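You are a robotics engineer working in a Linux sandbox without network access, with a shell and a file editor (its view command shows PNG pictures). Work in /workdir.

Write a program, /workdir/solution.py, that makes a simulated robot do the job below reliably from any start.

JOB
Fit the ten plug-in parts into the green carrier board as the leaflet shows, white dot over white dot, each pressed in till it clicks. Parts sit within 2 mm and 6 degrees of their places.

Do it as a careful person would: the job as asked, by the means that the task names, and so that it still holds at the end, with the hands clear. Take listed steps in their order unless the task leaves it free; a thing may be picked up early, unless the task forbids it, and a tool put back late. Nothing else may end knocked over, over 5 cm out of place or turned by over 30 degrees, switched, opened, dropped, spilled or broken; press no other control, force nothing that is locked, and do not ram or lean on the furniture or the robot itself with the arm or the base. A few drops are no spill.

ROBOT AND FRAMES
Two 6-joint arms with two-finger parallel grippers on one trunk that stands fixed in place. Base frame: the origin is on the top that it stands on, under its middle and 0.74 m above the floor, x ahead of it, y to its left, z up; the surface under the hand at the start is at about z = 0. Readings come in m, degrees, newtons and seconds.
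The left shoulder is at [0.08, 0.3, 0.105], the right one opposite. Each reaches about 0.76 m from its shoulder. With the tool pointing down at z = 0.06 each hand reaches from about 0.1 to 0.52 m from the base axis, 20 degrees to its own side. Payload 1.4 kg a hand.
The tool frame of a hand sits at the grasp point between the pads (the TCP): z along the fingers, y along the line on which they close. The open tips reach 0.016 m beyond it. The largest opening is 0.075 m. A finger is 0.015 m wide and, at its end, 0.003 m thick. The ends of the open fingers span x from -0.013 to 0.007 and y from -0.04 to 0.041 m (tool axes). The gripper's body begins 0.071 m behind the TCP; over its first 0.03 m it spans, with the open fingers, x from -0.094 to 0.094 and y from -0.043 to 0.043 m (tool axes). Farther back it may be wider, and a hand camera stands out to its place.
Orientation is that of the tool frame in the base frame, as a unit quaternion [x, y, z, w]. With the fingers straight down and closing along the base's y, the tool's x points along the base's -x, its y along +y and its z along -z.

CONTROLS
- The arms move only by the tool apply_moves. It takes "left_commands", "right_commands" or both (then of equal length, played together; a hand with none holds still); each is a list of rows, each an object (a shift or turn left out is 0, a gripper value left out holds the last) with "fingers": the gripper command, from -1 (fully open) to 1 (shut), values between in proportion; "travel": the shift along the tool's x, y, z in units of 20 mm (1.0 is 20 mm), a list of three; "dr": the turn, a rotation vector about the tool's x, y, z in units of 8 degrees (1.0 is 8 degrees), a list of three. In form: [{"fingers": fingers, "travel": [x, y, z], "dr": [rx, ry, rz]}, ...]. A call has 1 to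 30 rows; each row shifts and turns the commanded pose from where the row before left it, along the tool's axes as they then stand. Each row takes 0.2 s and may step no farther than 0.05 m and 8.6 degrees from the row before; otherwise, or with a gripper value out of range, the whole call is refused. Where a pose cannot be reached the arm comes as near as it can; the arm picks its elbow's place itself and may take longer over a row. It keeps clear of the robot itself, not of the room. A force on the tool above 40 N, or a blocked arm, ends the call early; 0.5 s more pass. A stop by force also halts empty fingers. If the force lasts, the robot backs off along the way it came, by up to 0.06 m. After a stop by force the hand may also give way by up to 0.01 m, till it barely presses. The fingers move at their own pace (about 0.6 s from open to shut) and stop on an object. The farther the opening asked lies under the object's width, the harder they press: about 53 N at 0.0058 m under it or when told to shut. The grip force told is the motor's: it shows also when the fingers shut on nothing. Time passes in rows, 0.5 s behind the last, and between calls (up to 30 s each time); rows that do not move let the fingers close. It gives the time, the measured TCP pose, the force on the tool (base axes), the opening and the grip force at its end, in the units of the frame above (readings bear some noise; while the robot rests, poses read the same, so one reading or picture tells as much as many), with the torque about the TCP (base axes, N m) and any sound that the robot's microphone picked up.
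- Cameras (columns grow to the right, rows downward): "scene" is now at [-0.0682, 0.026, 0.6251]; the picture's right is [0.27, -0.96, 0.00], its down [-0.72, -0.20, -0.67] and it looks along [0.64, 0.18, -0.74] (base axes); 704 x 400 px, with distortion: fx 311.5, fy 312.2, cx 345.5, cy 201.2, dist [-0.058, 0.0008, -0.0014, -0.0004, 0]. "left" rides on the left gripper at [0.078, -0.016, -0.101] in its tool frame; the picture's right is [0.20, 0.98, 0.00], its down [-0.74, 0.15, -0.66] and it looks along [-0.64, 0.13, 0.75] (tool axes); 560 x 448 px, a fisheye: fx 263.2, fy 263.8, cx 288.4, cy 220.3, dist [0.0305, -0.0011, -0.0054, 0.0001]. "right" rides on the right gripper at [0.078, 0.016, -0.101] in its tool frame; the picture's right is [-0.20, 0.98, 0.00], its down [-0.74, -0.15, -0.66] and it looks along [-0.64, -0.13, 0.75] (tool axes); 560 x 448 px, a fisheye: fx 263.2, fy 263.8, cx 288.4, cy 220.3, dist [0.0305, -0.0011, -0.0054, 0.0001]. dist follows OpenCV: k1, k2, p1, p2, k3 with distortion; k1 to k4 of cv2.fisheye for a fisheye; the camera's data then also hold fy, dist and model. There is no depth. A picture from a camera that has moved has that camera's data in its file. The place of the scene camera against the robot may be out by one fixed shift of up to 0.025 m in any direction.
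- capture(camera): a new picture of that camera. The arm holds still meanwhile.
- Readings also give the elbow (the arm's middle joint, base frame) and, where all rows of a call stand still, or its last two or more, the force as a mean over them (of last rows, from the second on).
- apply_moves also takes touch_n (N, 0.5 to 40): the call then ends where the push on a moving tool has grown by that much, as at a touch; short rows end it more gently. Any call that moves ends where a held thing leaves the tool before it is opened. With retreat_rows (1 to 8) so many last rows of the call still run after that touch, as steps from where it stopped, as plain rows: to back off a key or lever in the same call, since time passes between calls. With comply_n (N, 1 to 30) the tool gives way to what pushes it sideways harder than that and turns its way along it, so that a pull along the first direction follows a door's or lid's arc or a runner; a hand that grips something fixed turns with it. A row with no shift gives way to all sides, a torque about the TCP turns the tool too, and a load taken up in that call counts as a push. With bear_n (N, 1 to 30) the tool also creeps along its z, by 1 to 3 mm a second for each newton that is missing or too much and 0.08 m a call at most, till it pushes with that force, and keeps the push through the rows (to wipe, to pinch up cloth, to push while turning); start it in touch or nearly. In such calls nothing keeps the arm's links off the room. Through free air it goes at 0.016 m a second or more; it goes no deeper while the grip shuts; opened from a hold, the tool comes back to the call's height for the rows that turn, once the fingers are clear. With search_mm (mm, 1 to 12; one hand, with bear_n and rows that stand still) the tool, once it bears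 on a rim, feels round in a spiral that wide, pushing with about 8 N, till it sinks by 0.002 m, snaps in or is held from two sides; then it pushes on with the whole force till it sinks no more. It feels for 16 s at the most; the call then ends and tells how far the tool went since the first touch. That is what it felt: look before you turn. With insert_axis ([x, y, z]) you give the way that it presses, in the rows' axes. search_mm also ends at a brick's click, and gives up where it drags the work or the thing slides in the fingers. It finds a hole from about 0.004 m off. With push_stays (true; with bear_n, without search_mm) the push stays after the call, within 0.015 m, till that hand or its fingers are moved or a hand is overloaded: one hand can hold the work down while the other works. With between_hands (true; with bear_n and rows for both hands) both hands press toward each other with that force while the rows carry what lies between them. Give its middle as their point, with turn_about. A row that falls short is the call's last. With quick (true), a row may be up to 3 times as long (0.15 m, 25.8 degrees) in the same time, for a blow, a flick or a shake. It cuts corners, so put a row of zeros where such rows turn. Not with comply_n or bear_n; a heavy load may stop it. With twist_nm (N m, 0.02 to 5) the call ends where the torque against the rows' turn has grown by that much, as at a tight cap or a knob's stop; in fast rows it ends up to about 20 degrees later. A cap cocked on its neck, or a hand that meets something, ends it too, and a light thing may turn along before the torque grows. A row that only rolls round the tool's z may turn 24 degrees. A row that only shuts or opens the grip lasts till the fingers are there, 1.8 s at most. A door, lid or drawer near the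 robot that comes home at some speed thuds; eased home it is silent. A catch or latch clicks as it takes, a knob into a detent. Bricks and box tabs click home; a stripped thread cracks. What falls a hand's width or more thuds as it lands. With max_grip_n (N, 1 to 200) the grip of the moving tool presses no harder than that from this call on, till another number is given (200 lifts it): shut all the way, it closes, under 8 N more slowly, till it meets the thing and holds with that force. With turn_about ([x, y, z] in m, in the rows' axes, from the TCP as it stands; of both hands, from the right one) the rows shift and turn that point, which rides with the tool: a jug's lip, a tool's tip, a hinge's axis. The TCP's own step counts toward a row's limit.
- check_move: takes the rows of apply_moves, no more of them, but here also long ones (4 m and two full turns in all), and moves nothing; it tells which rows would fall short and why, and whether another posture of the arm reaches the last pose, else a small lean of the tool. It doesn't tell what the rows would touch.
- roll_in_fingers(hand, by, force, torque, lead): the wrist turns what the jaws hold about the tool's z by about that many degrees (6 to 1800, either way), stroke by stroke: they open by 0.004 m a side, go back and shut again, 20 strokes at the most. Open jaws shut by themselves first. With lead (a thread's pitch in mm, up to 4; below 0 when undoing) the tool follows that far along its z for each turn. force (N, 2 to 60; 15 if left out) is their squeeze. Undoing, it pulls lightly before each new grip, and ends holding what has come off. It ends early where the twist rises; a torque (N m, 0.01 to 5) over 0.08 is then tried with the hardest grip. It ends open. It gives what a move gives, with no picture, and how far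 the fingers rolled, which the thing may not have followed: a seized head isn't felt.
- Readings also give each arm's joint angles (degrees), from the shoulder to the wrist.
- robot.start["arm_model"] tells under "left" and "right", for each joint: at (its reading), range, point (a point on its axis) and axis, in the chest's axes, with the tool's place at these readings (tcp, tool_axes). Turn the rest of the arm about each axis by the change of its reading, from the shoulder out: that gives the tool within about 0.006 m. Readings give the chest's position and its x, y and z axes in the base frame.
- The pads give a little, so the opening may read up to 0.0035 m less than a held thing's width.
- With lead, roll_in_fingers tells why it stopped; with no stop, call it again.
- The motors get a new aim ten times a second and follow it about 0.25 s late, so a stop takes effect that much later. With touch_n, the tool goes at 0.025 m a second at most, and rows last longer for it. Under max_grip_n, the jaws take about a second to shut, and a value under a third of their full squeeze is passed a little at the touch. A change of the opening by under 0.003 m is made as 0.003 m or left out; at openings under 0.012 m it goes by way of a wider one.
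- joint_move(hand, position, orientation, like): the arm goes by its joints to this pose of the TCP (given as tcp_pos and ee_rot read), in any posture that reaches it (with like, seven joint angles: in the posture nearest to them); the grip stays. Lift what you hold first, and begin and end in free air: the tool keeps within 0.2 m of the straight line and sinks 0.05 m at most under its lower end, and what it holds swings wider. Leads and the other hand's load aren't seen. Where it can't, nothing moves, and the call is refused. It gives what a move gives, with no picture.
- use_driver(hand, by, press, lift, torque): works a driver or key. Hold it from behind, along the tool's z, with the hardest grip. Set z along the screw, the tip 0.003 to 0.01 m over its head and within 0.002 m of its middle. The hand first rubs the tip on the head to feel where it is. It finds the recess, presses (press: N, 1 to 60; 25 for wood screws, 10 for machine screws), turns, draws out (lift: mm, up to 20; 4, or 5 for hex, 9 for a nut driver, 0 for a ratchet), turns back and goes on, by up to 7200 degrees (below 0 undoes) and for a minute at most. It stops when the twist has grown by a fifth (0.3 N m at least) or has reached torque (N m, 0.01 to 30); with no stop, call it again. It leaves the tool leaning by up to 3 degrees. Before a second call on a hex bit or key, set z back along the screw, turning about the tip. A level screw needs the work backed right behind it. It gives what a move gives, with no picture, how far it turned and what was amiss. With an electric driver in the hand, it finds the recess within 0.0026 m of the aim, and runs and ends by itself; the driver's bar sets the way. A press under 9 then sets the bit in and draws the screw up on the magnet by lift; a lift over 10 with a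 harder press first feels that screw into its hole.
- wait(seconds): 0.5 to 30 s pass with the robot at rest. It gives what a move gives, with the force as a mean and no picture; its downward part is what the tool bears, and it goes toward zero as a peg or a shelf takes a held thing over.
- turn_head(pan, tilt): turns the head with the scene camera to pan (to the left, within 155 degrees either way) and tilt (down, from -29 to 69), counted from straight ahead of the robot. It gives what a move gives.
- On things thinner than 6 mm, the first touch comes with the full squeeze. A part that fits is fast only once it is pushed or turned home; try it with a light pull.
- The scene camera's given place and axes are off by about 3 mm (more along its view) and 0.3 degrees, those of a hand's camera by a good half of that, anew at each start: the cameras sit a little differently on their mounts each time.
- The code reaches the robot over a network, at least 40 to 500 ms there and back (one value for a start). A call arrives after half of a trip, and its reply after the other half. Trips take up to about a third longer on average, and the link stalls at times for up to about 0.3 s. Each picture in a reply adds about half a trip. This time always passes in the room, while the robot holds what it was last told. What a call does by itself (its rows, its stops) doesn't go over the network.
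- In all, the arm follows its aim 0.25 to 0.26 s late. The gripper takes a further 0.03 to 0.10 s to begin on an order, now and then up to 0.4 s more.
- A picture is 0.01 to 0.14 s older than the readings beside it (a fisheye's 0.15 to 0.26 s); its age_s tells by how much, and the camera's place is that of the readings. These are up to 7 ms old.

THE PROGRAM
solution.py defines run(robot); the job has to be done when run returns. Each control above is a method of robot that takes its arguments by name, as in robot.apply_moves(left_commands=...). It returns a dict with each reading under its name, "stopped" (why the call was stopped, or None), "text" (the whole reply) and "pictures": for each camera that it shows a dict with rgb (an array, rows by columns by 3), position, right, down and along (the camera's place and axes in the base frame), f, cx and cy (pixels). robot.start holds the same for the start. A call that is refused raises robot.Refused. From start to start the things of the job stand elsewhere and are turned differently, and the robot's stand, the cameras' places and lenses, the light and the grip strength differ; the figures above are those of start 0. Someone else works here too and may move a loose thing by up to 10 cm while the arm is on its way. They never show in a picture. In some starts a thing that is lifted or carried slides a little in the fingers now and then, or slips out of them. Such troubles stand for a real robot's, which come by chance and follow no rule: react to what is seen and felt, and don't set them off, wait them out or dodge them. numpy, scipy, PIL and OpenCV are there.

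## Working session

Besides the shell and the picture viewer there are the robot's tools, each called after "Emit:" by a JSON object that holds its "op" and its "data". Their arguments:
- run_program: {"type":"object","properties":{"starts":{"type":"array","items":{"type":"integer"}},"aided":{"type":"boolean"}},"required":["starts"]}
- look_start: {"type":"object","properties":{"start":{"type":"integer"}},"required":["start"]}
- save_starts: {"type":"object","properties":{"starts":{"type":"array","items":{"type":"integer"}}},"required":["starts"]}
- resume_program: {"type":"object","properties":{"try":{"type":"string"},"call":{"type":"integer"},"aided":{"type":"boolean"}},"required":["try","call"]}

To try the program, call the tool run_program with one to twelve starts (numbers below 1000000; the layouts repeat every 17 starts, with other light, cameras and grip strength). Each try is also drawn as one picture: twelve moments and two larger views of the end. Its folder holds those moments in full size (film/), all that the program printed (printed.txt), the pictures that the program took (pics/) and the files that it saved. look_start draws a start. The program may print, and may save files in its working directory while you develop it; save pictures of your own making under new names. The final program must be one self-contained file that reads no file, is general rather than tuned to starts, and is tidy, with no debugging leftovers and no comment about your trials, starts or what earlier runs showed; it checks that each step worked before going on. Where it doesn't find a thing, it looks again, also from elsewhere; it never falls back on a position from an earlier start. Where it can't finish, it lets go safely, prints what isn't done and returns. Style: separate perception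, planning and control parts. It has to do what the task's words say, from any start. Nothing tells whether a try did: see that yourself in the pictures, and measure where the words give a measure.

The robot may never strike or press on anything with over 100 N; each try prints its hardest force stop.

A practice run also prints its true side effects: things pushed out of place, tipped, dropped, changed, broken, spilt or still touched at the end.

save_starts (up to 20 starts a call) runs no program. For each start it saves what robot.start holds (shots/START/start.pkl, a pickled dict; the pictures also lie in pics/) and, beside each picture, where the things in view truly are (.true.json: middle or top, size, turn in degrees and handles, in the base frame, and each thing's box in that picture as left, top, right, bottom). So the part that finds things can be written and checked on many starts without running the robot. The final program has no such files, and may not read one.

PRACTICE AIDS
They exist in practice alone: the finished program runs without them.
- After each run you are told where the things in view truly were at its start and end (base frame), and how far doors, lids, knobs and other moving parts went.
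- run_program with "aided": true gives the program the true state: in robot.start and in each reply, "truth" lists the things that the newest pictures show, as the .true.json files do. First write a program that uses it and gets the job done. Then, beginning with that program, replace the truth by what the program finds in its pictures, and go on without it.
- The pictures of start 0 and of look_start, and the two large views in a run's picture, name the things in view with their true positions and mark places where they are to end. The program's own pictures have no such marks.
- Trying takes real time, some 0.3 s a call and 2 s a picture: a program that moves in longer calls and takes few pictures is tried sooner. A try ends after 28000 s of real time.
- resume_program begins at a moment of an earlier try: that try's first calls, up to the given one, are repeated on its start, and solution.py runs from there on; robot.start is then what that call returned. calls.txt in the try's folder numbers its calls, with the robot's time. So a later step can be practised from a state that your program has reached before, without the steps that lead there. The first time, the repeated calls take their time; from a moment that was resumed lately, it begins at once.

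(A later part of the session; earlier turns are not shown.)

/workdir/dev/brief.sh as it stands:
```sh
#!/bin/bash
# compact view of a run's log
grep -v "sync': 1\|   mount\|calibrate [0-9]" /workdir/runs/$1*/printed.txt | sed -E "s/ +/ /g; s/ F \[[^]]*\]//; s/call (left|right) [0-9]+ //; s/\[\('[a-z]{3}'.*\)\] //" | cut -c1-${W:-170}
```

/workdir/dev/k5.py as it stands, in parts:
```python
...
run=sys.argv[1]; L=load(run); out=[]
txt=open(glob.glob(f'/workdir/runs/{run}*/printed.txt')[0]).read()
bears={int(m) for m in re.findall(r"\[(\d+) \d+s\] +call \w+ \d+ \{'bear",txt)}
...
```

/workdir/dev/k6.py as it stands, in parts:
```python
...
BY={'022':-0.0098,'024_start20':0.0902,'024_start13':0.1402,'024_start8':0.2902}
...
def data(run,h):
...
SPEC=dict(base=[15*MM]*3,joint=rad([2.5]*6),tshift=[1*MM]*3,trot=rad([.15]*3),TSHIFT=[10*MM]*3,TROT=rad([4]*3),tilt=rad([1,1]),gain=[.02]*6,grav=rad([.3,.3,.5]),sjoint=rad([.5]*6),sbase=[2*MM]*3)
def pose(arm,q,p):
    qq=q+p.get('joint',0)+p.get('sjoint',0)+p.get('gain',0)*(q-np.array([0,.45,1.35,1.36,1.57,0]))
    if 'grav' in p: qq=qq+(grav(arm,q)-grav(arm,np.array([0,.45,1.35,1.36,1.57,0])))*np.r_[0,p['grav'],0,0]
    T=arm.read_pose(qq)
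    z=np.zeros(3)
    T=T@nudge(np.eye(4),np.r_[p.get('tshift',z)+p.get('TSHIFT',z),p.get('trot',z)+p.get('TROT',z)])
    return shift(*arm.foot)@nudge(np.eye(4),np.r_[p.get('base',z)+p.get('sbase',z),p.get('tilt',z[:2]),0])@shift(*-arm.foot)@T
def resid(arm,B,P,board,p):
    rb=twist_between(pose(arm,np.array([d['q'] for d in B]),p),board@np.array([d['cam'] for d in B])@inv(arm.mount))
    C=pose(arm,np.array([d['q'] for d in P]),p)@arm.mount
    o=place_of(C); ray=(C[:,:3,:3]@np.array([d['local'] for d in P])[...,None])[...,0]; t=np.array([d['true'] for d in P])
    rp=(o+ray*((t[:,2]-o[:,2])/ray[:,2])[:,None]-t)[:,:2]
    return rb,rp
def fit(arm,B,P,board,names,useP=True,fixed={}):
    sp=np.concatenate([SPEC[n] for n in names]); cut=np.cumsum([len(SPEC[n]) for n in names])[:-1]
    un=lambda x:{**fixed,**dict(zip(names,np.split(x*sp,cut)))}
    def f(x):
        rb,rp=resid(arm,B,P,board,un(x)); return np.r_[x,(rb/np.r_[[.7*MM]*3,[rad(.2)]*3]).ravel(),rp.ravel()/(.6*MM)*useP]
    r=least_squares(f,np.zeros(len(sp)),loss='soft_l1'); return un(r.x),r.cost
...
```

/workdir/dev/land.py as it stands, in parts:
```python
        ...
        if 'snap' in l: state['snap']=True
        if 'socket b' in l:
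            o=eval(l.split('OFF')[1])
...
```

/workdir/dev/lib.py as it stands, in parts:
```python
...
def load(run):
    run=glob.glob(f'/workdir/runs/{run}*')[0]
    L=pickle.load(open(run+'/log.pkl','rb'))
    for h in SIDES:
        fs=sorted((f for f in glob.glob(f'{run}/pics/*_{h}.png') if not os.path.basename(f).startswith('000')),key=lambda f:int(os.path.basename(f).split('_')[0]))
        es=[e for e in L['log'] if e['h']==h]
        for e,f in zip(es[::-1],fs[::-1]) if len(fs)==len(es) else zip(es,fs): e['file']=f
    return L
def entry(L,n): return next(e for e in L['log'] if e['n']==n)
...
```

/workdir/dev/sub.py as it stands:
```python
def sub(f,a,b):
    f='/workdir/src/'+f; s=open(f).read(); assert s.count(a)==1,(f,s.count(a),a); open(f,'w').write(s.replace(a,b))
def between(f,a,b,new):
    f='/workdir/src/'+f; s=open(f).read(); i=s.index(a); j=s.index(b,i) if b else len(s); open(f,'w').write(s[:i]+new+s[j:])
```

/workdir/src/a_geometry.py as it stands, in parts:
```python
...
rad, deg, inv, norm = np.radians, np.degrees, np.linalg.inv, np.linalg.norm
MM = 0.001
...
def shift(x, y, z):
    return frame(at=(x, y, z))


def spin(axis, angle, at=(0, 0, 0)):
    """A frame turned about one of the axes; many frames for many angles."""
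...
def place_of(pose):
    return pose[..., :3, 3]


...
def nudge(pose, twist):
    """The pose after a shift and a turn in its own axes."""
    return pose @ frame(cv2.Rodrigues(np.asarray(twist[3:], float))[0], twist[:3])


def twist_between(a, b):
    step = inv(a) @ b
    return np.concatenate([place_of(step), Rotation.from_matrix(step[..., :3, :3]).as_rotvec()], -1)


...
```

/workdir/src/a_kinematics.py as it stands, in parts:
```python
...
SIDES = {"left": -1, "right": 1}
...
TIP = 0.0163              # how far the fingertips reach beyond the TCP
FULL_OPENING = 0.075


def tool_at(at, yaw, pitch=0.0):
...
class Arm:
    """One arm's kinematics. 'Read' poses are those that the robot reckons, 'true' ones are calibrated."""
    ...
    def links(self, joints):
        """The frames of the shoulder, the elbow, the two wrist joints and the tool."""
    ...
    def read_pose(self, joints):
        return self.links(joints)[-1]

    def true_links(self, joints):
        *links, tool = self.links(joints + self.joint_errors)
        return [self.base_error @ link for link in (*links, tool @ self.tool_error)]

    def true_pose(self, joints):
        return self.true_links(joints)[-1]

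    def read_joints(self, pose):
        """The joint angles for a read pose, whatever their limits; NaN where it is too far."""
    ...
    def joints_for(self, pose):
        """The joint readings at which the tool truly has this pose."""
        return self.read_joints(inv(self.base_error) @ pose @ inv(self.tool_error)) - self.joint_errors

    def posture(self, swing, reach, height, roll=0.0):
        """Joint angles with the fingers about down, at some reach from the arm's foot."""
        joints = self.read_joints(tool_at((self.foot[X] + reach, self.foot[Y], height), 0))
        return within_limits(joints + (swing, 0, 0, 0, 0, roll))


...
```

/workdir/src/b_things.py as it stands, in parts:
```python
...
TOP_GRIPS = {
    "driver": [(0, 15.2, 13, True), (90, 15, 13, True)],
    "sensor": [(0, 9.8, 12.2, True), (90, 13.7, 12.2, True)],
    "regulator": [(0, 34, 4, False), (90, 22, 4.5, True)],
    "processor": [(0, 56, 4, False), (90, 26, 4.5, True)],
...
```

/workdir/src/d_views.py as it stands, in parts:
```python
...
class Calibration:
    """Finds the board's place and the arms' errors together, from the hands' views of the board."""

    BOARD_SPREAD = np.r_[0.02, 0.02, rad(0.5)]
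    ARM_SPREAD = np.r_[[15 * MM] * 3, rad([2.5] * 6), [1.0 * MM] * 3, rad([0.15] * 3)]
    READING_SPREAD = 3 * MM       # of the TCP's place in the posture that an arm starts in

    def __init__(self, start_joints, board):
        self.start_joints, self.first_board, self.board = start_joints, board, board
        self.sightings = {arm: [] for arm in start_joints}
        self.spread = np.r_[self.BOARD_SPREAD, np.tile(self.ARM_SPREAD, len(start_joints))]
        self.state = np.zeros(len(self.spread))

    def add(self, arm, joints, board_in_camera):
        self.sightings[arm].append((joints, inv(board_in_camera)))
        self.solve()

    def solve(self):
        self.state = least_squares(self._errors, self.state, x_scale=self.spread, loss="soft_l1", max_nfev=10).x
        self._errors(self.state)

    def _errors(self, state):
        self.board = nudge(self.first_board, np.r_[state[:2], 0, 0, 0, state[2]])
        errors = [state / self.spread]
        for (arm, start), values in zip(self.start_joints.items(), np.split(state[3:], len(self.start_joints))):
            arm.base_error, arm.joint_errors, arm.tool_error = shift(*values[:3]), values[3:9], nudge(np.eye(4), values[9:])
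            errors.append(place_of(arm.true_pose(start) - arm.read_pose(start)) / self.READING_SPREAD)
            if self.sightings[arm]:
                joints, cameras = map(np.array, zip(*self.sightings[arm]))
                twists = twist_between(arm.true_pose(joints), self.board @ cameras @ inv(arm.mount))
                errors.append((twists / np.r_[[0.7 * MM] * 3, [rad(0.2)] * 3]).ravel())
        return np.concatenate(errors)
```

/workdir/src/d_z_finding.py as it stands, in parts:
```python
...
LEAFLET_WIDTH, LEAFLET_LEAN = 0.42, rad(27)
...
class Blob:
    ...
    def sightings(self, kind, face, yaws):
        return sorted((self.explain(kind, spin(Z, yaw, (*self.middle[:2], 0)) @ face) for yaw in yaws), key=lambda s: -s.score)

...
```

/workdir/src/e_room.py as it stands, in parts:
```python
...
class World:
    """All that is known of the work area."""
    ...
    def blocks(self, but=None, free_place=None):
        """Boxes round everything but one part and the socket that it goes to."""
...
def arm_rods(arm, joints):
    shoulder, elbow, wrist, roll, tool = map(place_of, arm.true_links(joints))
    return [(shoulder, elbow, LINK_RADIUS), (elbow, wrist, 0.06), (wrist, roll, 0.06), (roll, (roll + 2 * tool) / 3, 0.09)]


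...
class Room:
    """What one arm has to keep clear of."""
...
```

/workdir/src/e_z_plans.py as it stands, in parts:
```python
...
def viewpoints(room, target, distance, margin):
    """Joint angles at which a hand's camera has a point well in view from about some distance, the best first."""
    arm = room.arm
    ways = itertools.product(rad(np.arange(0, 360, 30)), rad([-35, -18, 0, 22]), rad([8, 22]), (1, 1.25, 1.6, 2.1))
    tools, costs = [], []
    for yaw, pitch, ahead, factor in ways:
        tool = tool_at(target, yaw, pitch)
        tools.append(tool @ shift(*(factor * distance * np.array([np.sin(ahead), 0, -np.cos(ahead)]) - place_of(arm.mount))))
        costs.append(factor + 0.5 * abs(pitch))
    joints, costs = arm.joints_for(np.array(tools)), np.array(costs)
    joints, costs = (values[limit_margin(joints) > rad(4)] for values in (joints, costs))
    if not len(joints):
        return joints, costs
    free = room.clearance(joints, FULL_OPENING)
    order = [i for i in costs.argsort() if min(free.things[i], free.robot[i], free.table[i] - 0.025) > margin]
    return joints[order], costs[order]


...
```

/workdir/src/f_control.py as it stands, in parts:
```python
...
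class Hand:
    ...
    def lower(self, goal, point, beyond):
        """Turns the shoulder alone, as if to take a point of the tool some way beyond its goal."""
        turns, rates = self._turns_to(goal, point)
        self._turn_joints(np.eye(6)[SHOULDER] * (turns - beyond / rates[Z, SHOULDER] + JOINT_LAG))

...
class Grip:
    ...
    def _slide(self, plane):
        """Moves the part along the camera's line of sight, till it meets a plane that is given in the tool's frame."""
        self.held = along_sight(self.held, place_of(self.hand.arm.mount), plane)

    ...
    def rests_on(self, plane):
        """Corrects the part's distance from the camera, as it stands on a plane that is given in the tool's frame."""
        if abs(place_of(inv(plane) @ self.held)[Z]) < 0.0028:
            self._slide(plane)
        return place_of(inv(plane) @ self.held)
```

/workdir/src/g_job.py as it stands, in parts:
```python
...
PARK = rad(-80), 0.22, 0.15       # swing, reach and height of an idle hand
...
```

```bash
cd /workdir/dev && cat > k7.py <<'E'
from k6 import *
import k6,re
SPEC['btilt']=rad([1,1])
old=k6.resid
def resid2(arm,B,P,board,p): return old(arm,B,P,nudge(board,np.r_[0,0,0,p.get('btilt',np.zeros(2)),0]),p)
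k6.resid=resid2
def depth(run):
    out={}; st=None
    for l in open(glob.glob(f'/workdir/runs/{run}*/printed.txt')[0]):
        l=re.sub(' +',' ',l)
        if 'grasped' in l: st=dict(n=int(l.split()[0][1:]),k=0,snap=False,first=None)
        if not st: continue
        if 'LANDED' in l: st['k']+=1
        if 'snap' in l: st['snap']=True
        if 'socket b' in l and st['k']:
            o=eval(l.split('OFF')[1])
            if st['snap'] and st['k']==1: out[st['n']]=o[2]; st=None
            elif st['first'] is None: st['first']=o[2]
        elif ' miss ' in l: out[st['n']]=st['first']-5.9; st=None
    return out
for run in BY:
    L=load(run); dep=depth(run)
    for h in SIDES:
        try: B,P,mount=data(run,h)
        except IndexError: continue
        if len(B)<5 or len(P)<3: continue
        arm=Arm(h); arm.mount=mount; board=spin(Z,-np.pi/2,(0.3162,BY[run],0.018))
        G=[]
        for n,d in dep.items():
            e=next(e for e in L['log'] if e['n']>n and e.get('tag')=='held')
            if e['h']==h and not any(norm(place_of(e['tool']-g[0]['tool']))<0.02 for g in G): G.append((e,d))
        print(run,h,len(B),len(P)); print(' '*44,np.array([d for e,d in G]))
        base=['base','joint','TSHIFT','TROT']
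        for names in (base,base+['tilt'],base+['btilt'],base+['tilt','btilt'],base+['tilt','grav'],base+['tilt','grav','gain']):
            p,c=fit(arm,B,P,board,names)
            dz=np.array([(pose(arm,e['joints'],p)-e['tool'])[2,3]*1000 for e,d in G])
            print(f"  {'+'.join(names[4:]):28} cost {c:6.1f} ",dz.round(1),{k:(v*(1000 if k.lower() in('base','tshift') else 100 if k=='gain' else 57.3)).round(1).tolist() for k,v in p.items() if k in names[2:]})
E
python k7.py
```

```text
022 left 25 8
                                             [-1.  -1.6  1.3  0.6]
                               cost  108.9  [0.3 0.3 0.4 0.3] {'TSHIFT': [-0.4, -1.4, -2.6], 'TROT': [-0.1, -0.1, -1.3]}
  tilt                         cost  103.2  [-0.4  0.1  0.1  0.3] {'TSHIFT': [-0.5, -1.4, -2.7], 'TROT': [-0.2, -0.3, -1.3], 'tilt': [-0.7, -0.5]}
  btilt                        cost  103.1  [0.8 0.9 2.1 1.3] {'TSHIFT': [-0.3, -1.5, -2.8], 'TROT': [-0.1, -0.2, -1.3], 'btilt': [-0.3, 0.5]}
  tilt+btilt                   cost   99.9  [ 2.3 -1.2  2.2 -0.2] {'TSHIFT': [-0.4, -1.5, -2.5], 'TROT': [-0.2, -0.2, -1.3], 'tilt': [0.1, -0.9], 'btilt': [0.6, 0.7]}
  tilt+grav                    cost   95.5  [-0.3  0.3  0.2  0.5] {'TSHIFT': [-0.5, -1.3, -2.3], 'TROT': [-0.2, -0.2, -1.4], 'tilt': [-0.6, -0.4], 'grav': [0.0, -0.2, 0.8]}
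  tilt+grav+gain               cost   93.2  [-0.3  0.4  0.4  0.6] {'TSHIFT': [-0.4, -1.4, -1.1], 'TROT': [-0.2, -0.2, -1.4], 'tilt': [-0.9, -0.6], 'grav': [-0.0, -0.1, 1.1], 'gain': [-0.1, 0.7, 0.2, 0.7, -0.9, 0.1]}
022 right 42 8
                                             [-0.6 -1.  -2.7 -0.8  1.3  0.9  0.4]
                               cost  131.2  [ 0.6  1.   0.4  0.2 -0.4  0.7  0.4] {'TSHIFT': [0.2, -1.7, -3.4], 'TROT': [0.0, -0.5, -2.2]}
  tilt                         cost  128.9  [ 0.7  1.1  0.4  0.2 -0.8  0.7 -0.2] {'TSHIFT': [0.1, -1.6, -3.4], 'TROT': [0.1, -0.6, -2.2], 'tilt': [0.3, -0.2]}
  btilt                        cost  130.6  [ 0.9  1.4  0.7  0.3 -0.6  1.1  0.6] {'TSHIFT': [0.2, -1.6, -3.5], 'TROT': [0.1, -0.6, -2.2], 'btilt': [-0.0, -0.1]}
  tilt+btilt                   cost  126.0  [ 0.  -0.2 -0.9 -1.3  1.1  0.6  0.7] {'TSHIFT': [0.1, -1.6, -3.5], 'TROT': [0.1, -0.6, -2.2], 'tilt': [0.2, -0.9], 'btilt': [0.6, -0.2]}
  tilt+grav                    cost  124.6  [ 0.6  1.   0.4  0.1 -1.   0.6 -0.2] {'TSHIFT': [0.1, -1.6, -3.3], 'TROT': [0.1, -0.6, -2.2], 'tilt': [0.2, -0.2], 'grav': [0.0, -0.2, 0.4]}
  tilt+grav+gain               cost  118.6  [ 0.7  1.2  0.5  0.3 -1.3  0.7  0.1] {'TSHIFT': [0.0, -1.6, -3.8], 'TROT': [0.1, -0.6, -2.2], 'tilt': [0.1, -0.0], 'grav': [-0.1, -0.0, 0.2], 'gain': [-0.4, 2.3, 0.4, 0.1, 0.3, 0.1]}
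024_start20 left 28 19
                                             [ 0.6 -2.4 -1.6 -0.  -2.9 -0.7  1.7  1.2]
                               cost  126.7  [-0.2 -0.3 -0.5 -0.5 -0.2 -0.5 -0.4 -0.4] {'TSHIFT': [-0.7, 2.2, -3.3], 'TROT': [-0.1, -0.5, 3.0]}
  tilt                         cost   95.4  [-0.2 -3.  -1.6 -0.  -3.3 -0.4  0.8  0.1] {'TSHIFT': [-1.0, 2.4, -1.0], 'TROT': [-0.1, -0.6, 3.2], 'tilt': [-0.1, -0.9]}
  btilt                        cost  109.2  [-1.1 -0.9  1.   0.4 -0.6  1.1  0.4 -0.3] {'TSHIFT': [-0.6, 2.4, -2.0], 'TROT': [-0.1, -0.6, 3.1], 'btilt': [-0.8, 0.1]}
  tilt+btilt                   cost   91.8  [ 1.4 -3.9 -2.4  0.7 -4.5 -0.8  1.5  1.1] {'TSHIFT': [-1.1, 2.4, -1.3], 'TROT': [-0.1, -0.6, 3.2], 'tilt': [0.1, -1.1], 'btilt': [0.3, 0.3]}
  tilt+grav                    cost   90.2  [-0.  -2.8 -1.3  0.3 -3.2 -0.2  1.   0.3] {'TSHIFT': [-1.1, 2.5, -0.9], 'TROT': [-0.1, -0.6, 3.2], 'tilt': [-0.1, -0.8], 'grav': [0.0, -0.1, 0.6]}
  tilt+grav+gain               cost   87.6  [-0.1 -2.8 -1.4  0.2 -3.3 -0.3  1.   0.3] {'TSHIFT': [-1.0, 2.4, -0.4], 'TROT': [-0.1, -0.6, 3.2], 'tilt': [-0.1, -0.8], 'grav': [0.0, -0.0, 0.6], 'gain': [0.3, 0.9, 0.1, -0.2, -0.1, -0.1]}
024_start20 right 8 3
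                                             [-0.]
                               cost   45.6  [-0.7] {'TSHIFT': [0.1, 0.7, -1.5], 'TROT': [0.4, -0.2, 0.7]}
  tilt                         cost   33.5  [-1.5] {'TSHIFT': [-0.5, 0.3, -0.6], 'TROT': [0.5, -0.3, 0.6], 'tilt': [0.2, -1.1]}
  btilt                        cost   39.3  [-0.7] {'TSHIFT': [-0.5, 0.4, -0.8], 'TROT': [0.5, -0.3, 0.6], 'btilt': [-0.7, 0.2]}
  tilt+btilt                   cost   29.8  [-2.] {'TSHIFT': [-0.5, 0.4, -0.4], 'TROT': [0.5, -0.4, 0.4], 'tilt': [-0.2, -2.0], 'btilt': [0.9, -0.4]}
  tilt+grav                    cost   33.3  [-1.6] {'TSHIFT': [-0.5, 0.3, -0.4], 'TROT': [0.5, -0.4, 0.6], 'tilt': [0.2, -1.2], 'grav': [-0.0, 0.0, -0.0]}
  tilt+grav+gain               cost   28.8  [-1.6] {'TSHIFT': [-0.1, 0.3, 3.1], 'TROT': [0.5, -0.4, 0.5], 'tilt': [1.3, -1.8], 'grav': [-0.1, 0.0, 0.0], 'gain': [0.5, 0.7, -0.1, -0.3, -2.5, -0.1]}
024_start13 left 21 10
                                             [-2.6 -2.8 -3.9 -1.1 -1.2 -0.1 -2.7]
                               cost   81.5  [-0.8 -0.8 -1.  -0.9 -0.8 -0.7 -1. ] {'TSHIFT': [-0.7, -1.2, -3.0], 'TROT': [-0.1, -0.4, -1.6]}
  tilt                         cost   71.1  [-0.8 -1.5 -2.2 -1.  -0.7 -0.4 -2.3] {'TSHIFT': [-0.8, -1.1, -2.1], 'TROT': [-0.2, -0.5, -1.6], 'tilt': [-0.1, -0.5]}
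  btilt                        cost   72.3  [-0.6 -0.5 -2.4  0.3 -1.1  0.3 -1.7] {'TSHIFT': [-0.8, -1.0, -2.3], 'TROT': [-0.2, -0.5, -1.7], 'btilt': [-0.5, 0.1]}
  tilt+btilt                   cost   71.1  [-0.6 -1.4 -2.3 -0.7 -0.7 -0.2 -2.3] {'TSHIFT': [-0.8, -1.1, -2.1], 'TROT': [-0.2, -0.5, -1.6], 'tilt': [-0.1, -0.5], 'btilt': [-0.1, 0.0]}
  tilt+grav                    cost   65.6  [-0.8 -1.2 -3.4 -0.8 -1.1 -0.1 -2.5] {'TSHIFT': [-0.9, -0.9, -2.4], 'TROT': [-0.2, -0.5, -1.7], 'tilt': [-0.1, -0.6], 'grav': [0.1, -0.0, 0.5]}
  tilt+grav+gain               cost   64.7  [-0.8 -1.1 -3.4 -0.9 -1.1 -0.1 -2.5] {'TSHIFT': [-0.9, -0.9, -1.8], 'TROT': [-0.2, -0.5, -1.7], 'tilt': [-0.2, -0.6], 'grav': [0.1, -0.0, 0.4], 'gain': [-0.0, -0.4, -0.0, -0.8, -0.3, 0.1]}
024_start13 right 7 3
                                             [3.6]
                               cost   30.7  [-0.4] {'TSHIFT': [-0.8, -1.2, -1.2], 'TROT': [0.1, -0.2, -2.2]}
  tilt                         cost   22.6  [0.9] {'TSHIFT': [-0.5, -1.3, -1.7], 'TROT': [0.1, -0.3, -2.1], 'tilt': [0.2, -0.8]}
  btilt                        cost   23.0  [1.1] {'TSHIFT': [-0.6, -1.3, -1.8], 'TROT': [0.1, -0.3, -2.1], 'btilt': [-0.8, -0.2]}
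  tilt+btilt                   cost   22.4  [1.7] {'TSHIFT': [-0.5, -1.3, -1.7], 'TROT': [0.1, -0.3, -2.1], 'tilt': [0.0, -0.6], 'btilt': [-0.2, -0.2]}
  tilt+grav                    cost   22.6  [0.8] {'TSHIFT': [-0.5, -1.3, -1.7], 'TROT': [0.1, -0.3, -2.1], 'tilt': [0.2, -0.8], 'grav': [-0.0, -0.1, 0.0]}
  tilt+grav+gain               cost   21.4  [1.3] {'TSHIFT': [-0.7, -1.4, -1.8], 'TROT': [0.1, -0.3, -2.2], 'tilt': [-0.0, -0.7], 'grav': [0.0, -0.0, -0.2], 'gain': [-0.1, -0.4, 0.0, -1.3, 0.3, -0.1]}
024_start8 left 22 6
                                             [-4.6 -2.3 -3.5 -3.6]
                               cost  185.7  [-0.8 -0.9 -0.5 -0.6] {'TSHIFT': [-0.5, 1.3, -1.4], 'TROT': [-0.1, -0.5, 1.0]}
  tilt                         cost  143.6  [-3.4 -1.1 -1.3 -3.9] {'TSHIFT': [-0.8, 1.1, -0.9], 'TROT': [-0.1, -0.4, 1.0], 'tilt': [-0.2, -1.1]}
  btilt                        cost  138.6  [-2.  -1.6 -2.7 -2.8] {'TSHIFT': [-0.8, 1.1, -1.5], 'TROT': [-0.1, -0.4, 1.0], 'btilt': [-1.1, 0.4]}
  tilt+btilt                   cost  137.8  [-1.  -2.4 -3.7 -1.6] {'TSHIFT': [-0.8, 1.1, -1.7], 'TROT': [-0.1, -0.4, 1.0], 'tilt': [0.2, 0.0], 'btilt': [-1.1, 0.6]}
  tilt+grav                    cost  136.5  [-4.  -1.6 -3.  -5.5] {'TSHIFT': [-1.1, 1.2, -0.5], 'TROT': [-0.1, -0.4, 1.0], 'tilt': [-0.2, -1.0], 'grav': [0.1, 0.2, 0.3]}
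  tilt+grav+gain               cost  129.1  [-3.3 -1.  -1.6 -4.3] {'TSHIFT': [-1.3, 0.9, -1.2], 'TROT': [-0.1, -0.4, 1.0], 'tilt': [-0.2, -1.0], 'grav': [0.0, 0.0, 0.5], 'gain': [-0.2, -0.7, -0.9, -0.4, -0.3, 0.1]}
```

```bash
cd /workdir/dev && cat > k8.py <<'E'
from k6 import *
import re
exec(open('k7.py').read().split('for run in BY')[0].split('k6.resid=resid2')[1])
Q0=np.array([0,.45,1.35,1.36,1.57,0])
def evaluate(names,fixed,spec={},more=False,feedback=False,show=False):
    E=[];PP=[]
    for run in BY:
        L=LL[run]; dep=DEP[run]
        for h in SIDES:
            if (run,h) not in DD: continue
            B,P,mount,C=DD[run,h]
            arm=Arm(h); arm.mount=mount; board=spin(Z,-np.pi/2,(0.3162,BY[run],0.018))
            S={**SPEC,**spec,'bxy':[.02,.02,rad(.5)]}; nm=names+['bxy']
            sp=np.concatenate([S[n] for n in nm]); cut=np.cumsum([len(S[n]) for n in nm])[:-1]
            def un(x):
                p=dict(zip(nm,np.split(x*sp,cut)))
                for k,v in fixed.items(): p[k]=p.get(k,0)+v
                return p
            G=[]
            for n,d in dep.items():
                e=next(e for e in L['log'] if e['n']>n and e.get('tag')=='held')
                if e['h']==h and not any(norm(place_of(e['tool']-g[0]['tool']))<0.02 for g in G): G.append((e,d))
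            def solve(V,GG):
                q=np.array([d['q'] for d in V]); cam=np.array([d['cam'] for d in V])@inv(mount)
                def f(x):
                    p=un(x); b=nudge(board,np.r_[p['bxy'][:2],0,0,0,p['bxy'][2]])
                    rb=twist_between(pose(arm,q,p),b@cam)
                    return np.r_[x,(rb/NOISE).ravel(),place_of(pose(arm,Q0,p)-arm.read_pose(Q0))/.003,[((pose(arm,e['joints'],p)-e['tool'])[2,3]*1000-d)/0.8 for e,d in GG]]
                return un(least_squares(f,np.zeros(len(sp)),loss='soft_l1').x)
            p=solve(C,[]); errs=[]
            rb,rp=resid(arm,B,P,board,p); PP+=list((rp-rp.mean(0))*1000)
            for i,(e,d) in enumerate(G):
                if more or feedback: p=solve(C+[b for b in B if more and C[-1]['n']<b['n']<e['n']],G[:i] if feedback else [])
                errs.append(d-(pose(arm,e['joints'],p)-e['tool'])[2,3]*1000)
            E+=errs
            if show: print(run,h,len(C),np.round(errs,1),deg(p.get('tilt',0)).round(1))
    E=np.array(E); return f"mean {E.mean():.2f} rms {np.sqrt((E**2).mean()):.2f} max {np.abs(E).max():.1f} parts {np.sqrt((np.array(PP)**2).mean(0)).round(1)}"
LL={r:load(r) for r in BY}; DEP={r:depth(r) for r in BY}; DD={}
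for run in BY:
    txt=open(glob.glob(f'/workdir/runs/{run}*/printed.txt')[0]).read(); ns={int(n) for n in re.findall(r"\[(\d+) \d+s\] calibrate 0",txt)}
    for h in SIDES:
        try: B,P,mount=data(run,h)
        except IndexError: continue
        C=[d for d in pickle.load(open(f'kin_{run}.pkl','rb')) if d['h']==h and d['n'] in ns and 'cam' in d]
        if len(B)>=5 and len(P)>=3: DD[run,h]=B,P,mount,C
NOISE=np.r_[[.7*MM]*3,[rad(.2)]*3]
if __name__=='__main__':
    b=['base','joint','tshift','trot']
    print('now',evaluate(b,{}))
    print('tilt free',evaluate(b+['tilt'],{}))
    T={'tilt':rad([0,-.7])}; Gv={'grav':rad([0.03,-.05,.55])}; R={'trot':rad([-.1,-.45,0])}; Sh={'tshift':np.array([-.5,0,-1.3])*MM}
    print('tilt fixed',evaluate(b,T))
    sp={'tilt':rad([.3,.4])}
    print('tilt prior',evaluate(b+['tilt'],T,sp))
    print('+grav',evaluate(b+['tilt'],{**T,**Gv},sp))
    print('+grav+trot',evaluate(b+['tilt'],{**T,**Gv,**R},sp))
    print('+trot',evaluate(b+['tilt'],{**T,**R},sp))
    print('+grav+trot+sh',evaluate(b+['tilt'],{**T,**Gv,**R,**Sh},sp,show=True))
    print('+more',evaluate(b+['tilt'],{**T,**Gv,**R,**Sh},sp,more=True))
    print('+feedback',evaluate(b+['tilt'],{**T,**Gv,**R,**Sh},sp,feedback=True))
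    NOISE=np.r_[[.7*MM]*3,rad([.3,.4,.2])]
    print('noise',evaluate(b+['tilt'],{**T,**Gv,**R,**Sh},sp,show=True))
    print('noise, no grav',evaluate(b+['tilt'],{**T,**R,**Sh},sp))
E
time python k8.py
```

```text
now mean -1.00 rms 2.12 max 4.6 parts [1.4 1.8]
tilt free mean -0.96 rms 1.75 max 3.8 parts [0.9 1.2]
tilt fixed mean -0.52 rms 1.40 max 3.5 parts [0.8 1. ]
tilt prior mean -0.84 rms 1.66 max 3.7 parts [0.8 1.1]
+grav mean -0.70 rms 1.43 max 3.1 parts [0.8 1.1]
+grav+trot mean -0.60 rms 1.35 max 2.7 parts [0.8 1. ]
+trot mean -0.75 rms 1.59 max 3.4 parts [0.9 1.1]
022 left 6 [-0.9 -1.8  1.3  0.3] [-0.3 -0.2]
022 right 6 [-0.6 -0.9 -2.6 -0.6  1.6  1.   0.6] [ 0.2 -0.2]
024_start20 left 6 [-0.5 -0.2 -0.5 -0.8 -0.4 -0.5  0.4  0.2] [ 0.1 -0.6]
024_start20 right 6 [0.8] [-0.1 -0.7]
024_start13 left 6 [-2.7 -2.2 -2.1 -0.9 -1.1 -0.4 -1.3] [-0.  -0.4]
024_start13 right 6 [2.] [ 0.  -0.8]
024_start8 left 6 [-2.9 -1.9 -2.4 -1.2] [-0.1 -0.6]
+grav+trot+sh mean -0.66 rms 1.41 max 2.9 parts [0.9 0.9]
+more mean -0.35 rms 1.43 max 2.9 parts [0.9 0.9]
+feedback mean -0.39 rms 1.28 max 2.9 parts [0.9 0.9]
022 left 6 [-1.  -1.8  1.3  0.4] [-0.2 -0.2]
022 right 6 [-0.5 -0.7 -2.4 -0.4  1.4  1.   0.4] [ 0.1 -0.3]
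024_start20 left 6 [-0.2 -0.2 -0.4 -0.5 -0.4 -0.5  0.6  0.5] [ 0.  -0.7]
024_start20 right 6 [0.8] [-0.  -0.7]
024_start13 left 6 [-2.7 -2.  -2.2 -0.8 -1.2 -0.3 -1.2] [-0.  -0.5]
024_start13 right 6 [1.8] [-0.  -0.7]
024_start8 left 6 [-3.  -1.7 -2.2 -1.3] [-0.1 -0.7]
noise mean -0.60 rms 1.36 max 3.0 parts [0.9 0.9]
noise, no grav mean -0.74 rms 1.60 max 3.5 parts [0.9 0.9]
real	0m43.527s
user	0m43.493s
sys	0m0.028s
```

```bash
cd /workdir/dev && ./brief.sh 024_start8 | grep "width" ; W=170 ./brief.sh 024_start13 | awk -F'[][ ]' '$2>=1205' | grep -v "bear\|socket b" | cut -c1-175 | head -60; python - <<'E'
import json,glob,numpy as np
for s in range(17):
    T={}
    for f in glob.glob(f'/workdir/shots/{s}/pics/*.true.json'):
        d=json.load(open(f)); d=d if isinstance(d,list) else d.get('things',d)
        for t in d: T[t['name'],tuple(t.get('centre',t.get('middle',[0,0,0])))]=1
    lf=[c for n,c in T if n=='leaflet']; P=np.array([c for n,c in T if n!='leaflet'])
    print(s,lf,len(P),P[:,0].min(),P[:,0].max(),(P[:,1]-lf[0][1]).min().round(2),(P[:,1]-lf[0][1]).max().round(2))
E
```

```text
[1116 1613s] width 16.80
[1237 1760s] width 16.80
[1210 1686s] seen exactly relay 0.65 [295.8 272.1 9. ] y90.7 | vs truth [0. 0. 0.] yaw 1 tilt 90/90
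[1210 1686s] ===== 7 relay [308.3 272.2 9. ]
[1210 1686s] plan left 101 w 25.00 pitch 0 cant 0 [452.5 320. 9. ] y-90.0 up [0. 1. 0.]
[1213 1695s] seen exactly relay 0.84 [296.8 272.3 9. ] y90.6 | vs truth [1. 0. 0.] yaw 1 tilt 90/90
[1213 1695s] plan left 101 w 25.00 pitch 0 cant 0 [452.5 320. 9. ] y-90.0 up [0. 1. 0.]
[1217 1700s] grasped w 24.00 off [ 0. 0.1 -0.6 0.2 -0. -0.1]
[1219 1702s] in hand p 0.81 [0.3 0.3 0.2] | vs truth [ 0. 0. -0.] yaw 1 tilt 90/90
[1222 1713s] in hand same (0.61, 0, 0) | vs truth [ 0. -1. -0.] yaw 0 tilt 90/90
[1227 1719s] ===== 7 relay [440. 320. 9.]
[1227 1719s] plan left 35 w 24.00 pitch 48 cant 0 [440. 320. 0.] y0.0 up [0. 0. 1.]
[1231 1729s] blob unexplained [413.8 318. 10. ]
[1231 1729s] SETBACK the part isn't where it was seen
[1235 1739s] scene [('rela', [443.0, 320.0]), ('driv', [355.0, -78.0]), ('fuse', [173.0, 209.0]), ('proc?', [138.0, -329.0]), ('proc?', [176.0, -515.0])]
[1235 1739s] ===== 7 relay [442.7 320.4 9. ]
[1235 1739s] plan left 35 w 24.00 pitch 48 cant 0 [442.7 320.4 0. ] y0.0 up [0. 0. 1.]
[1239 1749s] blob unexplained [416.2 318.5 10. ]
[1239 1749s] SETBACK the part isn't where it was seen
[1243 1759s] scene [('rela', [443.0, 320.0]), ('driv', [355.0, -78.0]), ('fuse', [173.0, 209.0]), ('proc?', [138.0, -329.0]), ('proc?', [176.0, -515.0])]
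[1243 1759s] ===== 7 relay [443.1 320.2 9. ]
[1243 1759s] plan left 35 w 24.00 pitch 48 cant 0 [443.1 320.2 0. ] y0.0 up [0. 0. 1.]
[1247 1769s] blob unexplained [415.7 318.1 10. ]
[1247 1769s] SETBACK the part isn't where it was seen
[1251 1779s] scene [('rela', [440.0, 319.0]), ('driv', [355.0, -78.0]), ('fuse', [173.0, 209.0]), ('proc?', [138.0, -329.0]), ('proc?', [176.0, -515.0])]
[1251 1779s] ===== 7 relay [440. 319.5 9. ]
[1251 1779s] plan left 35 w 24.00 pitch 48 cant 0 [440. 319.5 0. ] y0.0 up [0. 0. 1.]
[1255 1789s] blob unexplained [414. 317.1 10. ]
[1255 1789s] SETBACK the part isn't where it was seen
[1259 1798s] scene [('rela', [443.0, 321.0]), ('driv', [355.0, -78.0]), ('fuse', [173.0, 209.0]), ('proc?', [138.0, -329.0]), ('proc?', [176.0, -515.0])]
[1259 1798s] ===== 7 relay [442.9 320.5 9. ]
[1259 1798s] plan left 35 w 24.00 pitch 48 cant 0 [442.9 320.5 0. ] y0.0 up [0. 0. 1.]
[1263 1808s] blob unexplained [414.9 317.4 10. ]
[1263 1808s] SETBACK the part isn't where it was seen
[1267 1818s] scene [('rela', [440.0, 320.0]), ('driv', [355.0, -78.0]), ('fuse', [173.0, 209.0]), ('proc?', [138.0, -329.0]), ('proc?', [176.0, -515.0])]
[1267 1818s] ===== 7 relay [440. 319.6 9. ]
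[1267 1818s] plan left 35 w 24.00 pitch 48 cant 0 [440. 319.6 0. ] y0.0 up [0. 0. 1.]
[1271 1828s] blob unexplained [413.5 317.2 10. ]
[1271 1828s] SETBACK the part isn't where it was seen
[1275 1838s] scene [('rela', [443.0, 320.0]), ('driv', [355.0, -78.0]), ('fuse', [173.0, 209.0]), ('proc?', [138.0, -329.0]), ('proc?', [176.0, -515.0])]
[1275 1838s] ===== 7 relay [443.1 320.1 9. ]
[1275 1838s] plan left 35 w 24.00 pitch 48 cant 0 [443.1 320.1 0. ] y0.0 up [0. 0. 1.]
[1279 1848s] blob unexplained [416.2 318. 10. ]
[1279 1848s] SETBACK the part isn't where it was seen
[1283 1858s] scene [('rela', [440.0, 319.0]), ('driv', [355.0, -78.0]), ('fuse', [173.0, 209.0]), ('rela?', [64.0, 407.0]), ('proc?', [138.0, -329.0]), ('proc?', [176.0, 
[1283 1858s] ===== 7 relay [439.8 319.4 9. ]
[1283 1858s] plan left 35 w 24.00 pitch 48 cant 0 [439.8 319.4 0. ] y0.0 up [0. 0. 1.]
[1287 1867s] seen exactly driver 0.56 [413.3 319.2 20.9] y89.4 | vs truth [ 52. 107. -18.] yaw 158 tilt 180/0
[1287 1867s] SETBACK the part isn't where it was seen
[1292 1882s] scene [('rela', [443.0, 318.0]), ('driv', [355.0, -78.0]), ('fuse', [173.0, 209.0]), ('driv', [413.0, 319.0]), ('proc?', [138.0, -329.0]), ('proc?', [176.0, 
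[1292 1882s] ===== 7 relay [443. 317.9 9. ]
[1292 1882s] plan left 13 w 24.00 pitch 0 cant 0 [360. 307.5 9. ] y180.0 up [0. 1. 0.]
[1296 1892s] seen exactly relay 0.92 [454.4 320.5 9. ] y-90.0 whole | vs truth [2. 0. 0.] yaw 0 tilt 90/90
[1296 1892s] plan left 35 w 24.00 pitch 48 cant 0 [441.9 320.4 0. ] y0.0 up [0. 0. 1.]
[1300 1901s] blob unexplained [415.7 318.7 10. ]
[1300 1901s] SETBACK the part isn't where it was seen
 File "<frozen runpy>", line 203, in _run_module_as_main
 File "<frozen runpy>", line 88, in _run_code
 File "solution.py", line 2175, in run
 try: _D.job.run()
0 [(0.599, 0.219, 0.133)] 10 0.09 0.46 -0.28 0.24
1 [(0.551, 0.002, 0.133)] 10 0.08 0.413 -0.29 0.24
2 [(0.613, 0.294, 0.133)] 10 0.072 0.482 -0.29 0.28
3 [(0.612, 0.07, 0.133)] 9 0.119 0.421 -0.2 0.31
4 [(0.594, 0.005, 0.133)] 10 0.138 0.438 -0.18 0.32
5 [(0.611, 0.09, 0.133)] 10 0.131 0.514 -0.33 0.26
6 [(0.617, -0.009, 0.133)] 10 0.125 0.477 -0.27 0.22
7 [(0.605, -0.07, 0.133)] 10 0.102 0.472 -0.22 0.34
8 [(0.61, 0.315, 0.133)] 10 0.119 0.454 -0.3 0.28
9 [(0.611, 0.09, 0.133)] 10 0.172 0.451 -0.25 0.18
10 [(0.608, 0.029, 0.133)] 10 0.076 0.45 -0.4 0.15
11 [(0.529, 0.057, 0.133)] 9 0.106 0.4 -0.22 0.29
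12 [(0.596, -0.039, 0.133)] 10 0.105 0.459 -0.32 0.28
13 [(0.615, 0.143, 0.133)] 10 0.173 0.461 -0.3 0.25
14 [(0.617, 0.062, 0.133)] 10 0.167 0.479 -0.31 0.25
15 [(0.611, -0.01, 0.133)] 10 0.174 0.475 -0.22 0.32
16 [(0.611, 0.09, 0.133)] 10 0.157 0.465 -0.33 0.32
```

```bash
cd /workdir/dev && cat t30.py; python t30.py 024_start13 1231 1222; python - <<'E'
import glob,cv2
from lib import *
L=load('024_start8'); e=entry(L,1119); print([ (x['n'],x['tag']) for x in L['log'] if 1105<x['n']<1135])
E
```

```text
from lib import *
L=load(sys.argv[1]); rows=[]
for n in map(int,sys.argv[2:]):
    e=entry(L,n); v=view_of(e)
    hid=outline_mask(v,ROBOT_BLOCKS,ROBOT_RODS)
    img=u8(v.picture.rgb**0.7).copy()
    ed=grow(hid,1)&~hid; img[ed]=(255,0,255)
    wa=in_work_area(v.ground(0.01)); img[grow(wa,1)&~wa]=(0,255,255)
    rows.append(lab(img,n))
save('ov',[rows[:3],rows[3:]] if len(rows)>3 else [rows])
[(1106, 'view'), (1110, 'look'), (1119, 'view'), (1122, 'look'), (1130, 'held')]
```

View /workdir/tmp/ov.png

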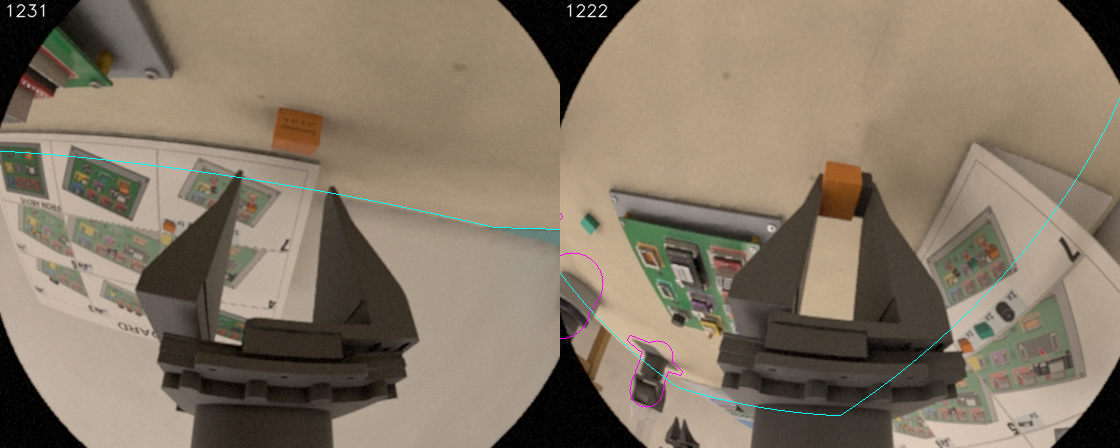

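```bash
cd /workdir/dev && python - <<'E'
from sub import *
# kinematics: wrist sag
sub('a_kinematics.py','''FULL_OPENING = 0.075
''','''FULL_OPENING = 0.075
WRIST_SAG = rad([0, 0, 0, 0.77, 0, 0])   # how far the wrist gives under a hand that is held out level
''')
sub('a_kinematics.py','''    def true_links(self, joints):
        *links, tool = self.links(joints + self.joint_errors)''','''    def _misreading(self, joints):
        return self.joint_errors + WRIST_SAG * np.sin(joints[..., 1:4].sum(-1, keepdims=True))

    def true_links(self, joints):
        *links, tool = self.links(joints + self._misreading(joints))''')
sub('a_kinematics.py','''        return self.read_joints(inv(self.base_error) @ pose @ inv(self.tool_error)) - self.joint_errors''',
'''        joints = self.read_joints(inv(self.base_error) @ pose @ inv(self.tool_error))
        return joints - self._misreading(joints - self.joint_errors)''')
between('d_views.py','    BOARD_SPREAD =',None,'''    BOARD_SPREAD = np.r_[0.02, 0.02, rad(0.5)]
    # An arm's errors: the twist of its foot, the joints' zeros, the twist of its tool.
    ARM_USUAL = np.r_[0, 0, -0.6 * MM, rad([0, -0.7, 0]), np.zeros(9), rad([-0.1, -0.45, 0])]
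    ARM_SPREAD = np.r_[[15 * MM] * 3, rad([0.25, 0.3, 0.1]), rad([2.5] * 6), [1.0 * MM] * 3, rad([0.15] * 3)]
    SIGHTING_SPREAD = np.r_[[0.7 * MM] * 3, rad([0.3, 0.4, 0.2])]
    READING_SPREAD = 3 * MM       # of the TCP's place in the posture that an arm starts in

    def __init__(self, start_joints, board):
        self.start_joints, self.first_board, self.board = start_joints, board, board
        self.sightings = {arm: [] for arm in start_joints}
        self.spread = np.r_[self.BOARD_SPREAD, np.tile(self.ARM_SPREAD, len(start_joints))]
        self.state = np.zeros(len(self.spread))

    def add(self, arm, joints, board_in_camera):
        self.sightings[arm].append((joints, inv(board_in_camera)))
        self.solve()

    def solve(self):
        self.state = least_squares(self._errors, self.state, x_scale=self.spread, loss="soft_l1", max_nfev=10).x
        self._errors(self.state)

    def _errors(self, state):
        self.board = nudge(self.first_board, np.r_[state[:2], 0, 0, 0, state[2]])
        errors = [state / self.spread]
        for (arm, start), values in zip(self.start_joints.items(), np.split(state[3:], len(self.start_joints))):
            foot, arm.joint_errors, tool = np.split(values + self.ARM_USUAL, 3)
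            arm.base_error, arm.tool_error = nudge(shift(*arm.foot), foot) @ shift(*-arm.foot), nudge(np.eye(4), tool)
            errors.append(place_of(arm.true_pose(start) - arm.read_pose(start)) / self.READING_SPREAD)
            if self.sightings[arm]:
                joints, cameras = map(np.array, zip(*self.sightings[arm]))
                twists = twist_between(arm.true_pose(joints), self.board @ cameras @ inv(arm.mount))
                errors.append((twists / self.SIGHTING_SPREAD).ravel())
        return np.concatenate(errors)
''')
sub('d_views.py','np.r_[0, 0, -0.6 * MM, rad([0, -0.7, 0]), np.zeros(9)','np.r_[0, 0, 0, rad([0, -0.7, 0]), np.zeros(9)')
sub('f_control.py','''        if abs(place_of(inv(plane) @ self.held)[Z]) < 0.0028:
            self._slide(plane)''','''        self._slide(plane)''')
sub('b_things.py','''[(0, 15.2, 13, True), (90, 15, 13, True)]''','''[(0, 15.2, 14, True), (90, 15, 14, True)]''')
sub('b_things.py','''[(0, 9.8, 12.2, True), (90, 13.7, 12.2, True)]''','''[(0, 9.8, 13, True), (90, 13.7, 13, True)]''')
s=open('/workdir/src/b_things.py').read().replace('4.5, True)','5, True)'); open('/workdir/src/b_things.py','w').write(s)
E
cat > t40.py <<'E'
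from lib import *
for by in (0.29,0.2,-0.08):
    w=World(spin(Z,-np.pi/2,(0.316,by,0.018)),spin(Z,0,(0.52,by,0))@spin(Y,LEAFLET_LEAN))
    for h,o in (('right','left'),('left','right')):
        a,b=Arm(h),Arm(o); r=Room(a,w.blocks(),arm_rods(b,b.posture(*PARK)))
        j,c=viewpoints(r,place_of(w.board),0.21,0.04); print(by,h,len(j),c[:3],(c<c.min(initial=9)+0.7).sum())
E
python t40.py; sed -i 's/rad(\[-35, -18, 0, 22\]), rad(\[8, 22\])/rad([-65, -50, -35, -18, 0, 22]), rad([8, 22])/' ../src/e_z_plans.py; python t40.py
```

```text
0.29 right 0 [] 0
0.29 left 77 [1. 1. 1.] 76
0.2 right 6 [1.157 1.305 1.442] 6
0.2 left 76 [1. 1. 1.] 74
-0.08 right 66 [1. 1. 1.] 58
-0.08 left 32 [1.157 1.157 1.157] 32
0.29 right 2 [1.686 2.167] 2
0.29 left 80 [1. 1. 1.] 79
0.2 right 10 [1.157 1.305 1.442] 7
0.2 left 78 [1. 1. 1.] 76
-0.08 right 68 [1. 1. 1.] 60
-0.08 left 39 [1.157 1.157 1.157] 34
```

```bash
cd /workdir/dev && sed -i 's/rad(\[-65, -50, -35, -18, 0, 22\]), rad(\[8, 22\])/rad([-35, -18, 0, 20, 38]), rad([8, 22])/' ../src/e_z_plans.py; python t40.py;  sed -i 's/(1, 1.25, 1.6, 2.1))/(1, 1.25, 1.5, 1.8, 2.1))/; s/rad(np.arange(0, 360, 30)), rad(\[-35/rad(np.arange(0, 360, 20)), rad([-35/' ../src/e_z_plans.py; time python t40.py
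```

```text
0.29 right 10 [1.332 1.582 1.582] 7
0.29 left 94 [1. 1. 1.] 92
0.2 right 25 [1.157 1.305 1.332] 16
0.2 left 96 [1. 1. 1.] 92
-0.08 right 91 [1. 1. 1.] 79
-0.08 left 61 [1.157 1.157 1.157] 51
0.29 right 19 [1.332 1.332 1.332] 10
0.29 left 145 [1. 1. 1.] 141
0.2 right 48 [1.157 1.305 1.332] 34
0.2 left 154 [1. 1. 1.] 146
-0.08 right 144 [1. 1. 1.] 126
-0.08 left 101 [1.157 1.157 1.157] 84
real	0m0.469s
user	0m0.421s
sys	0m0.048s
```

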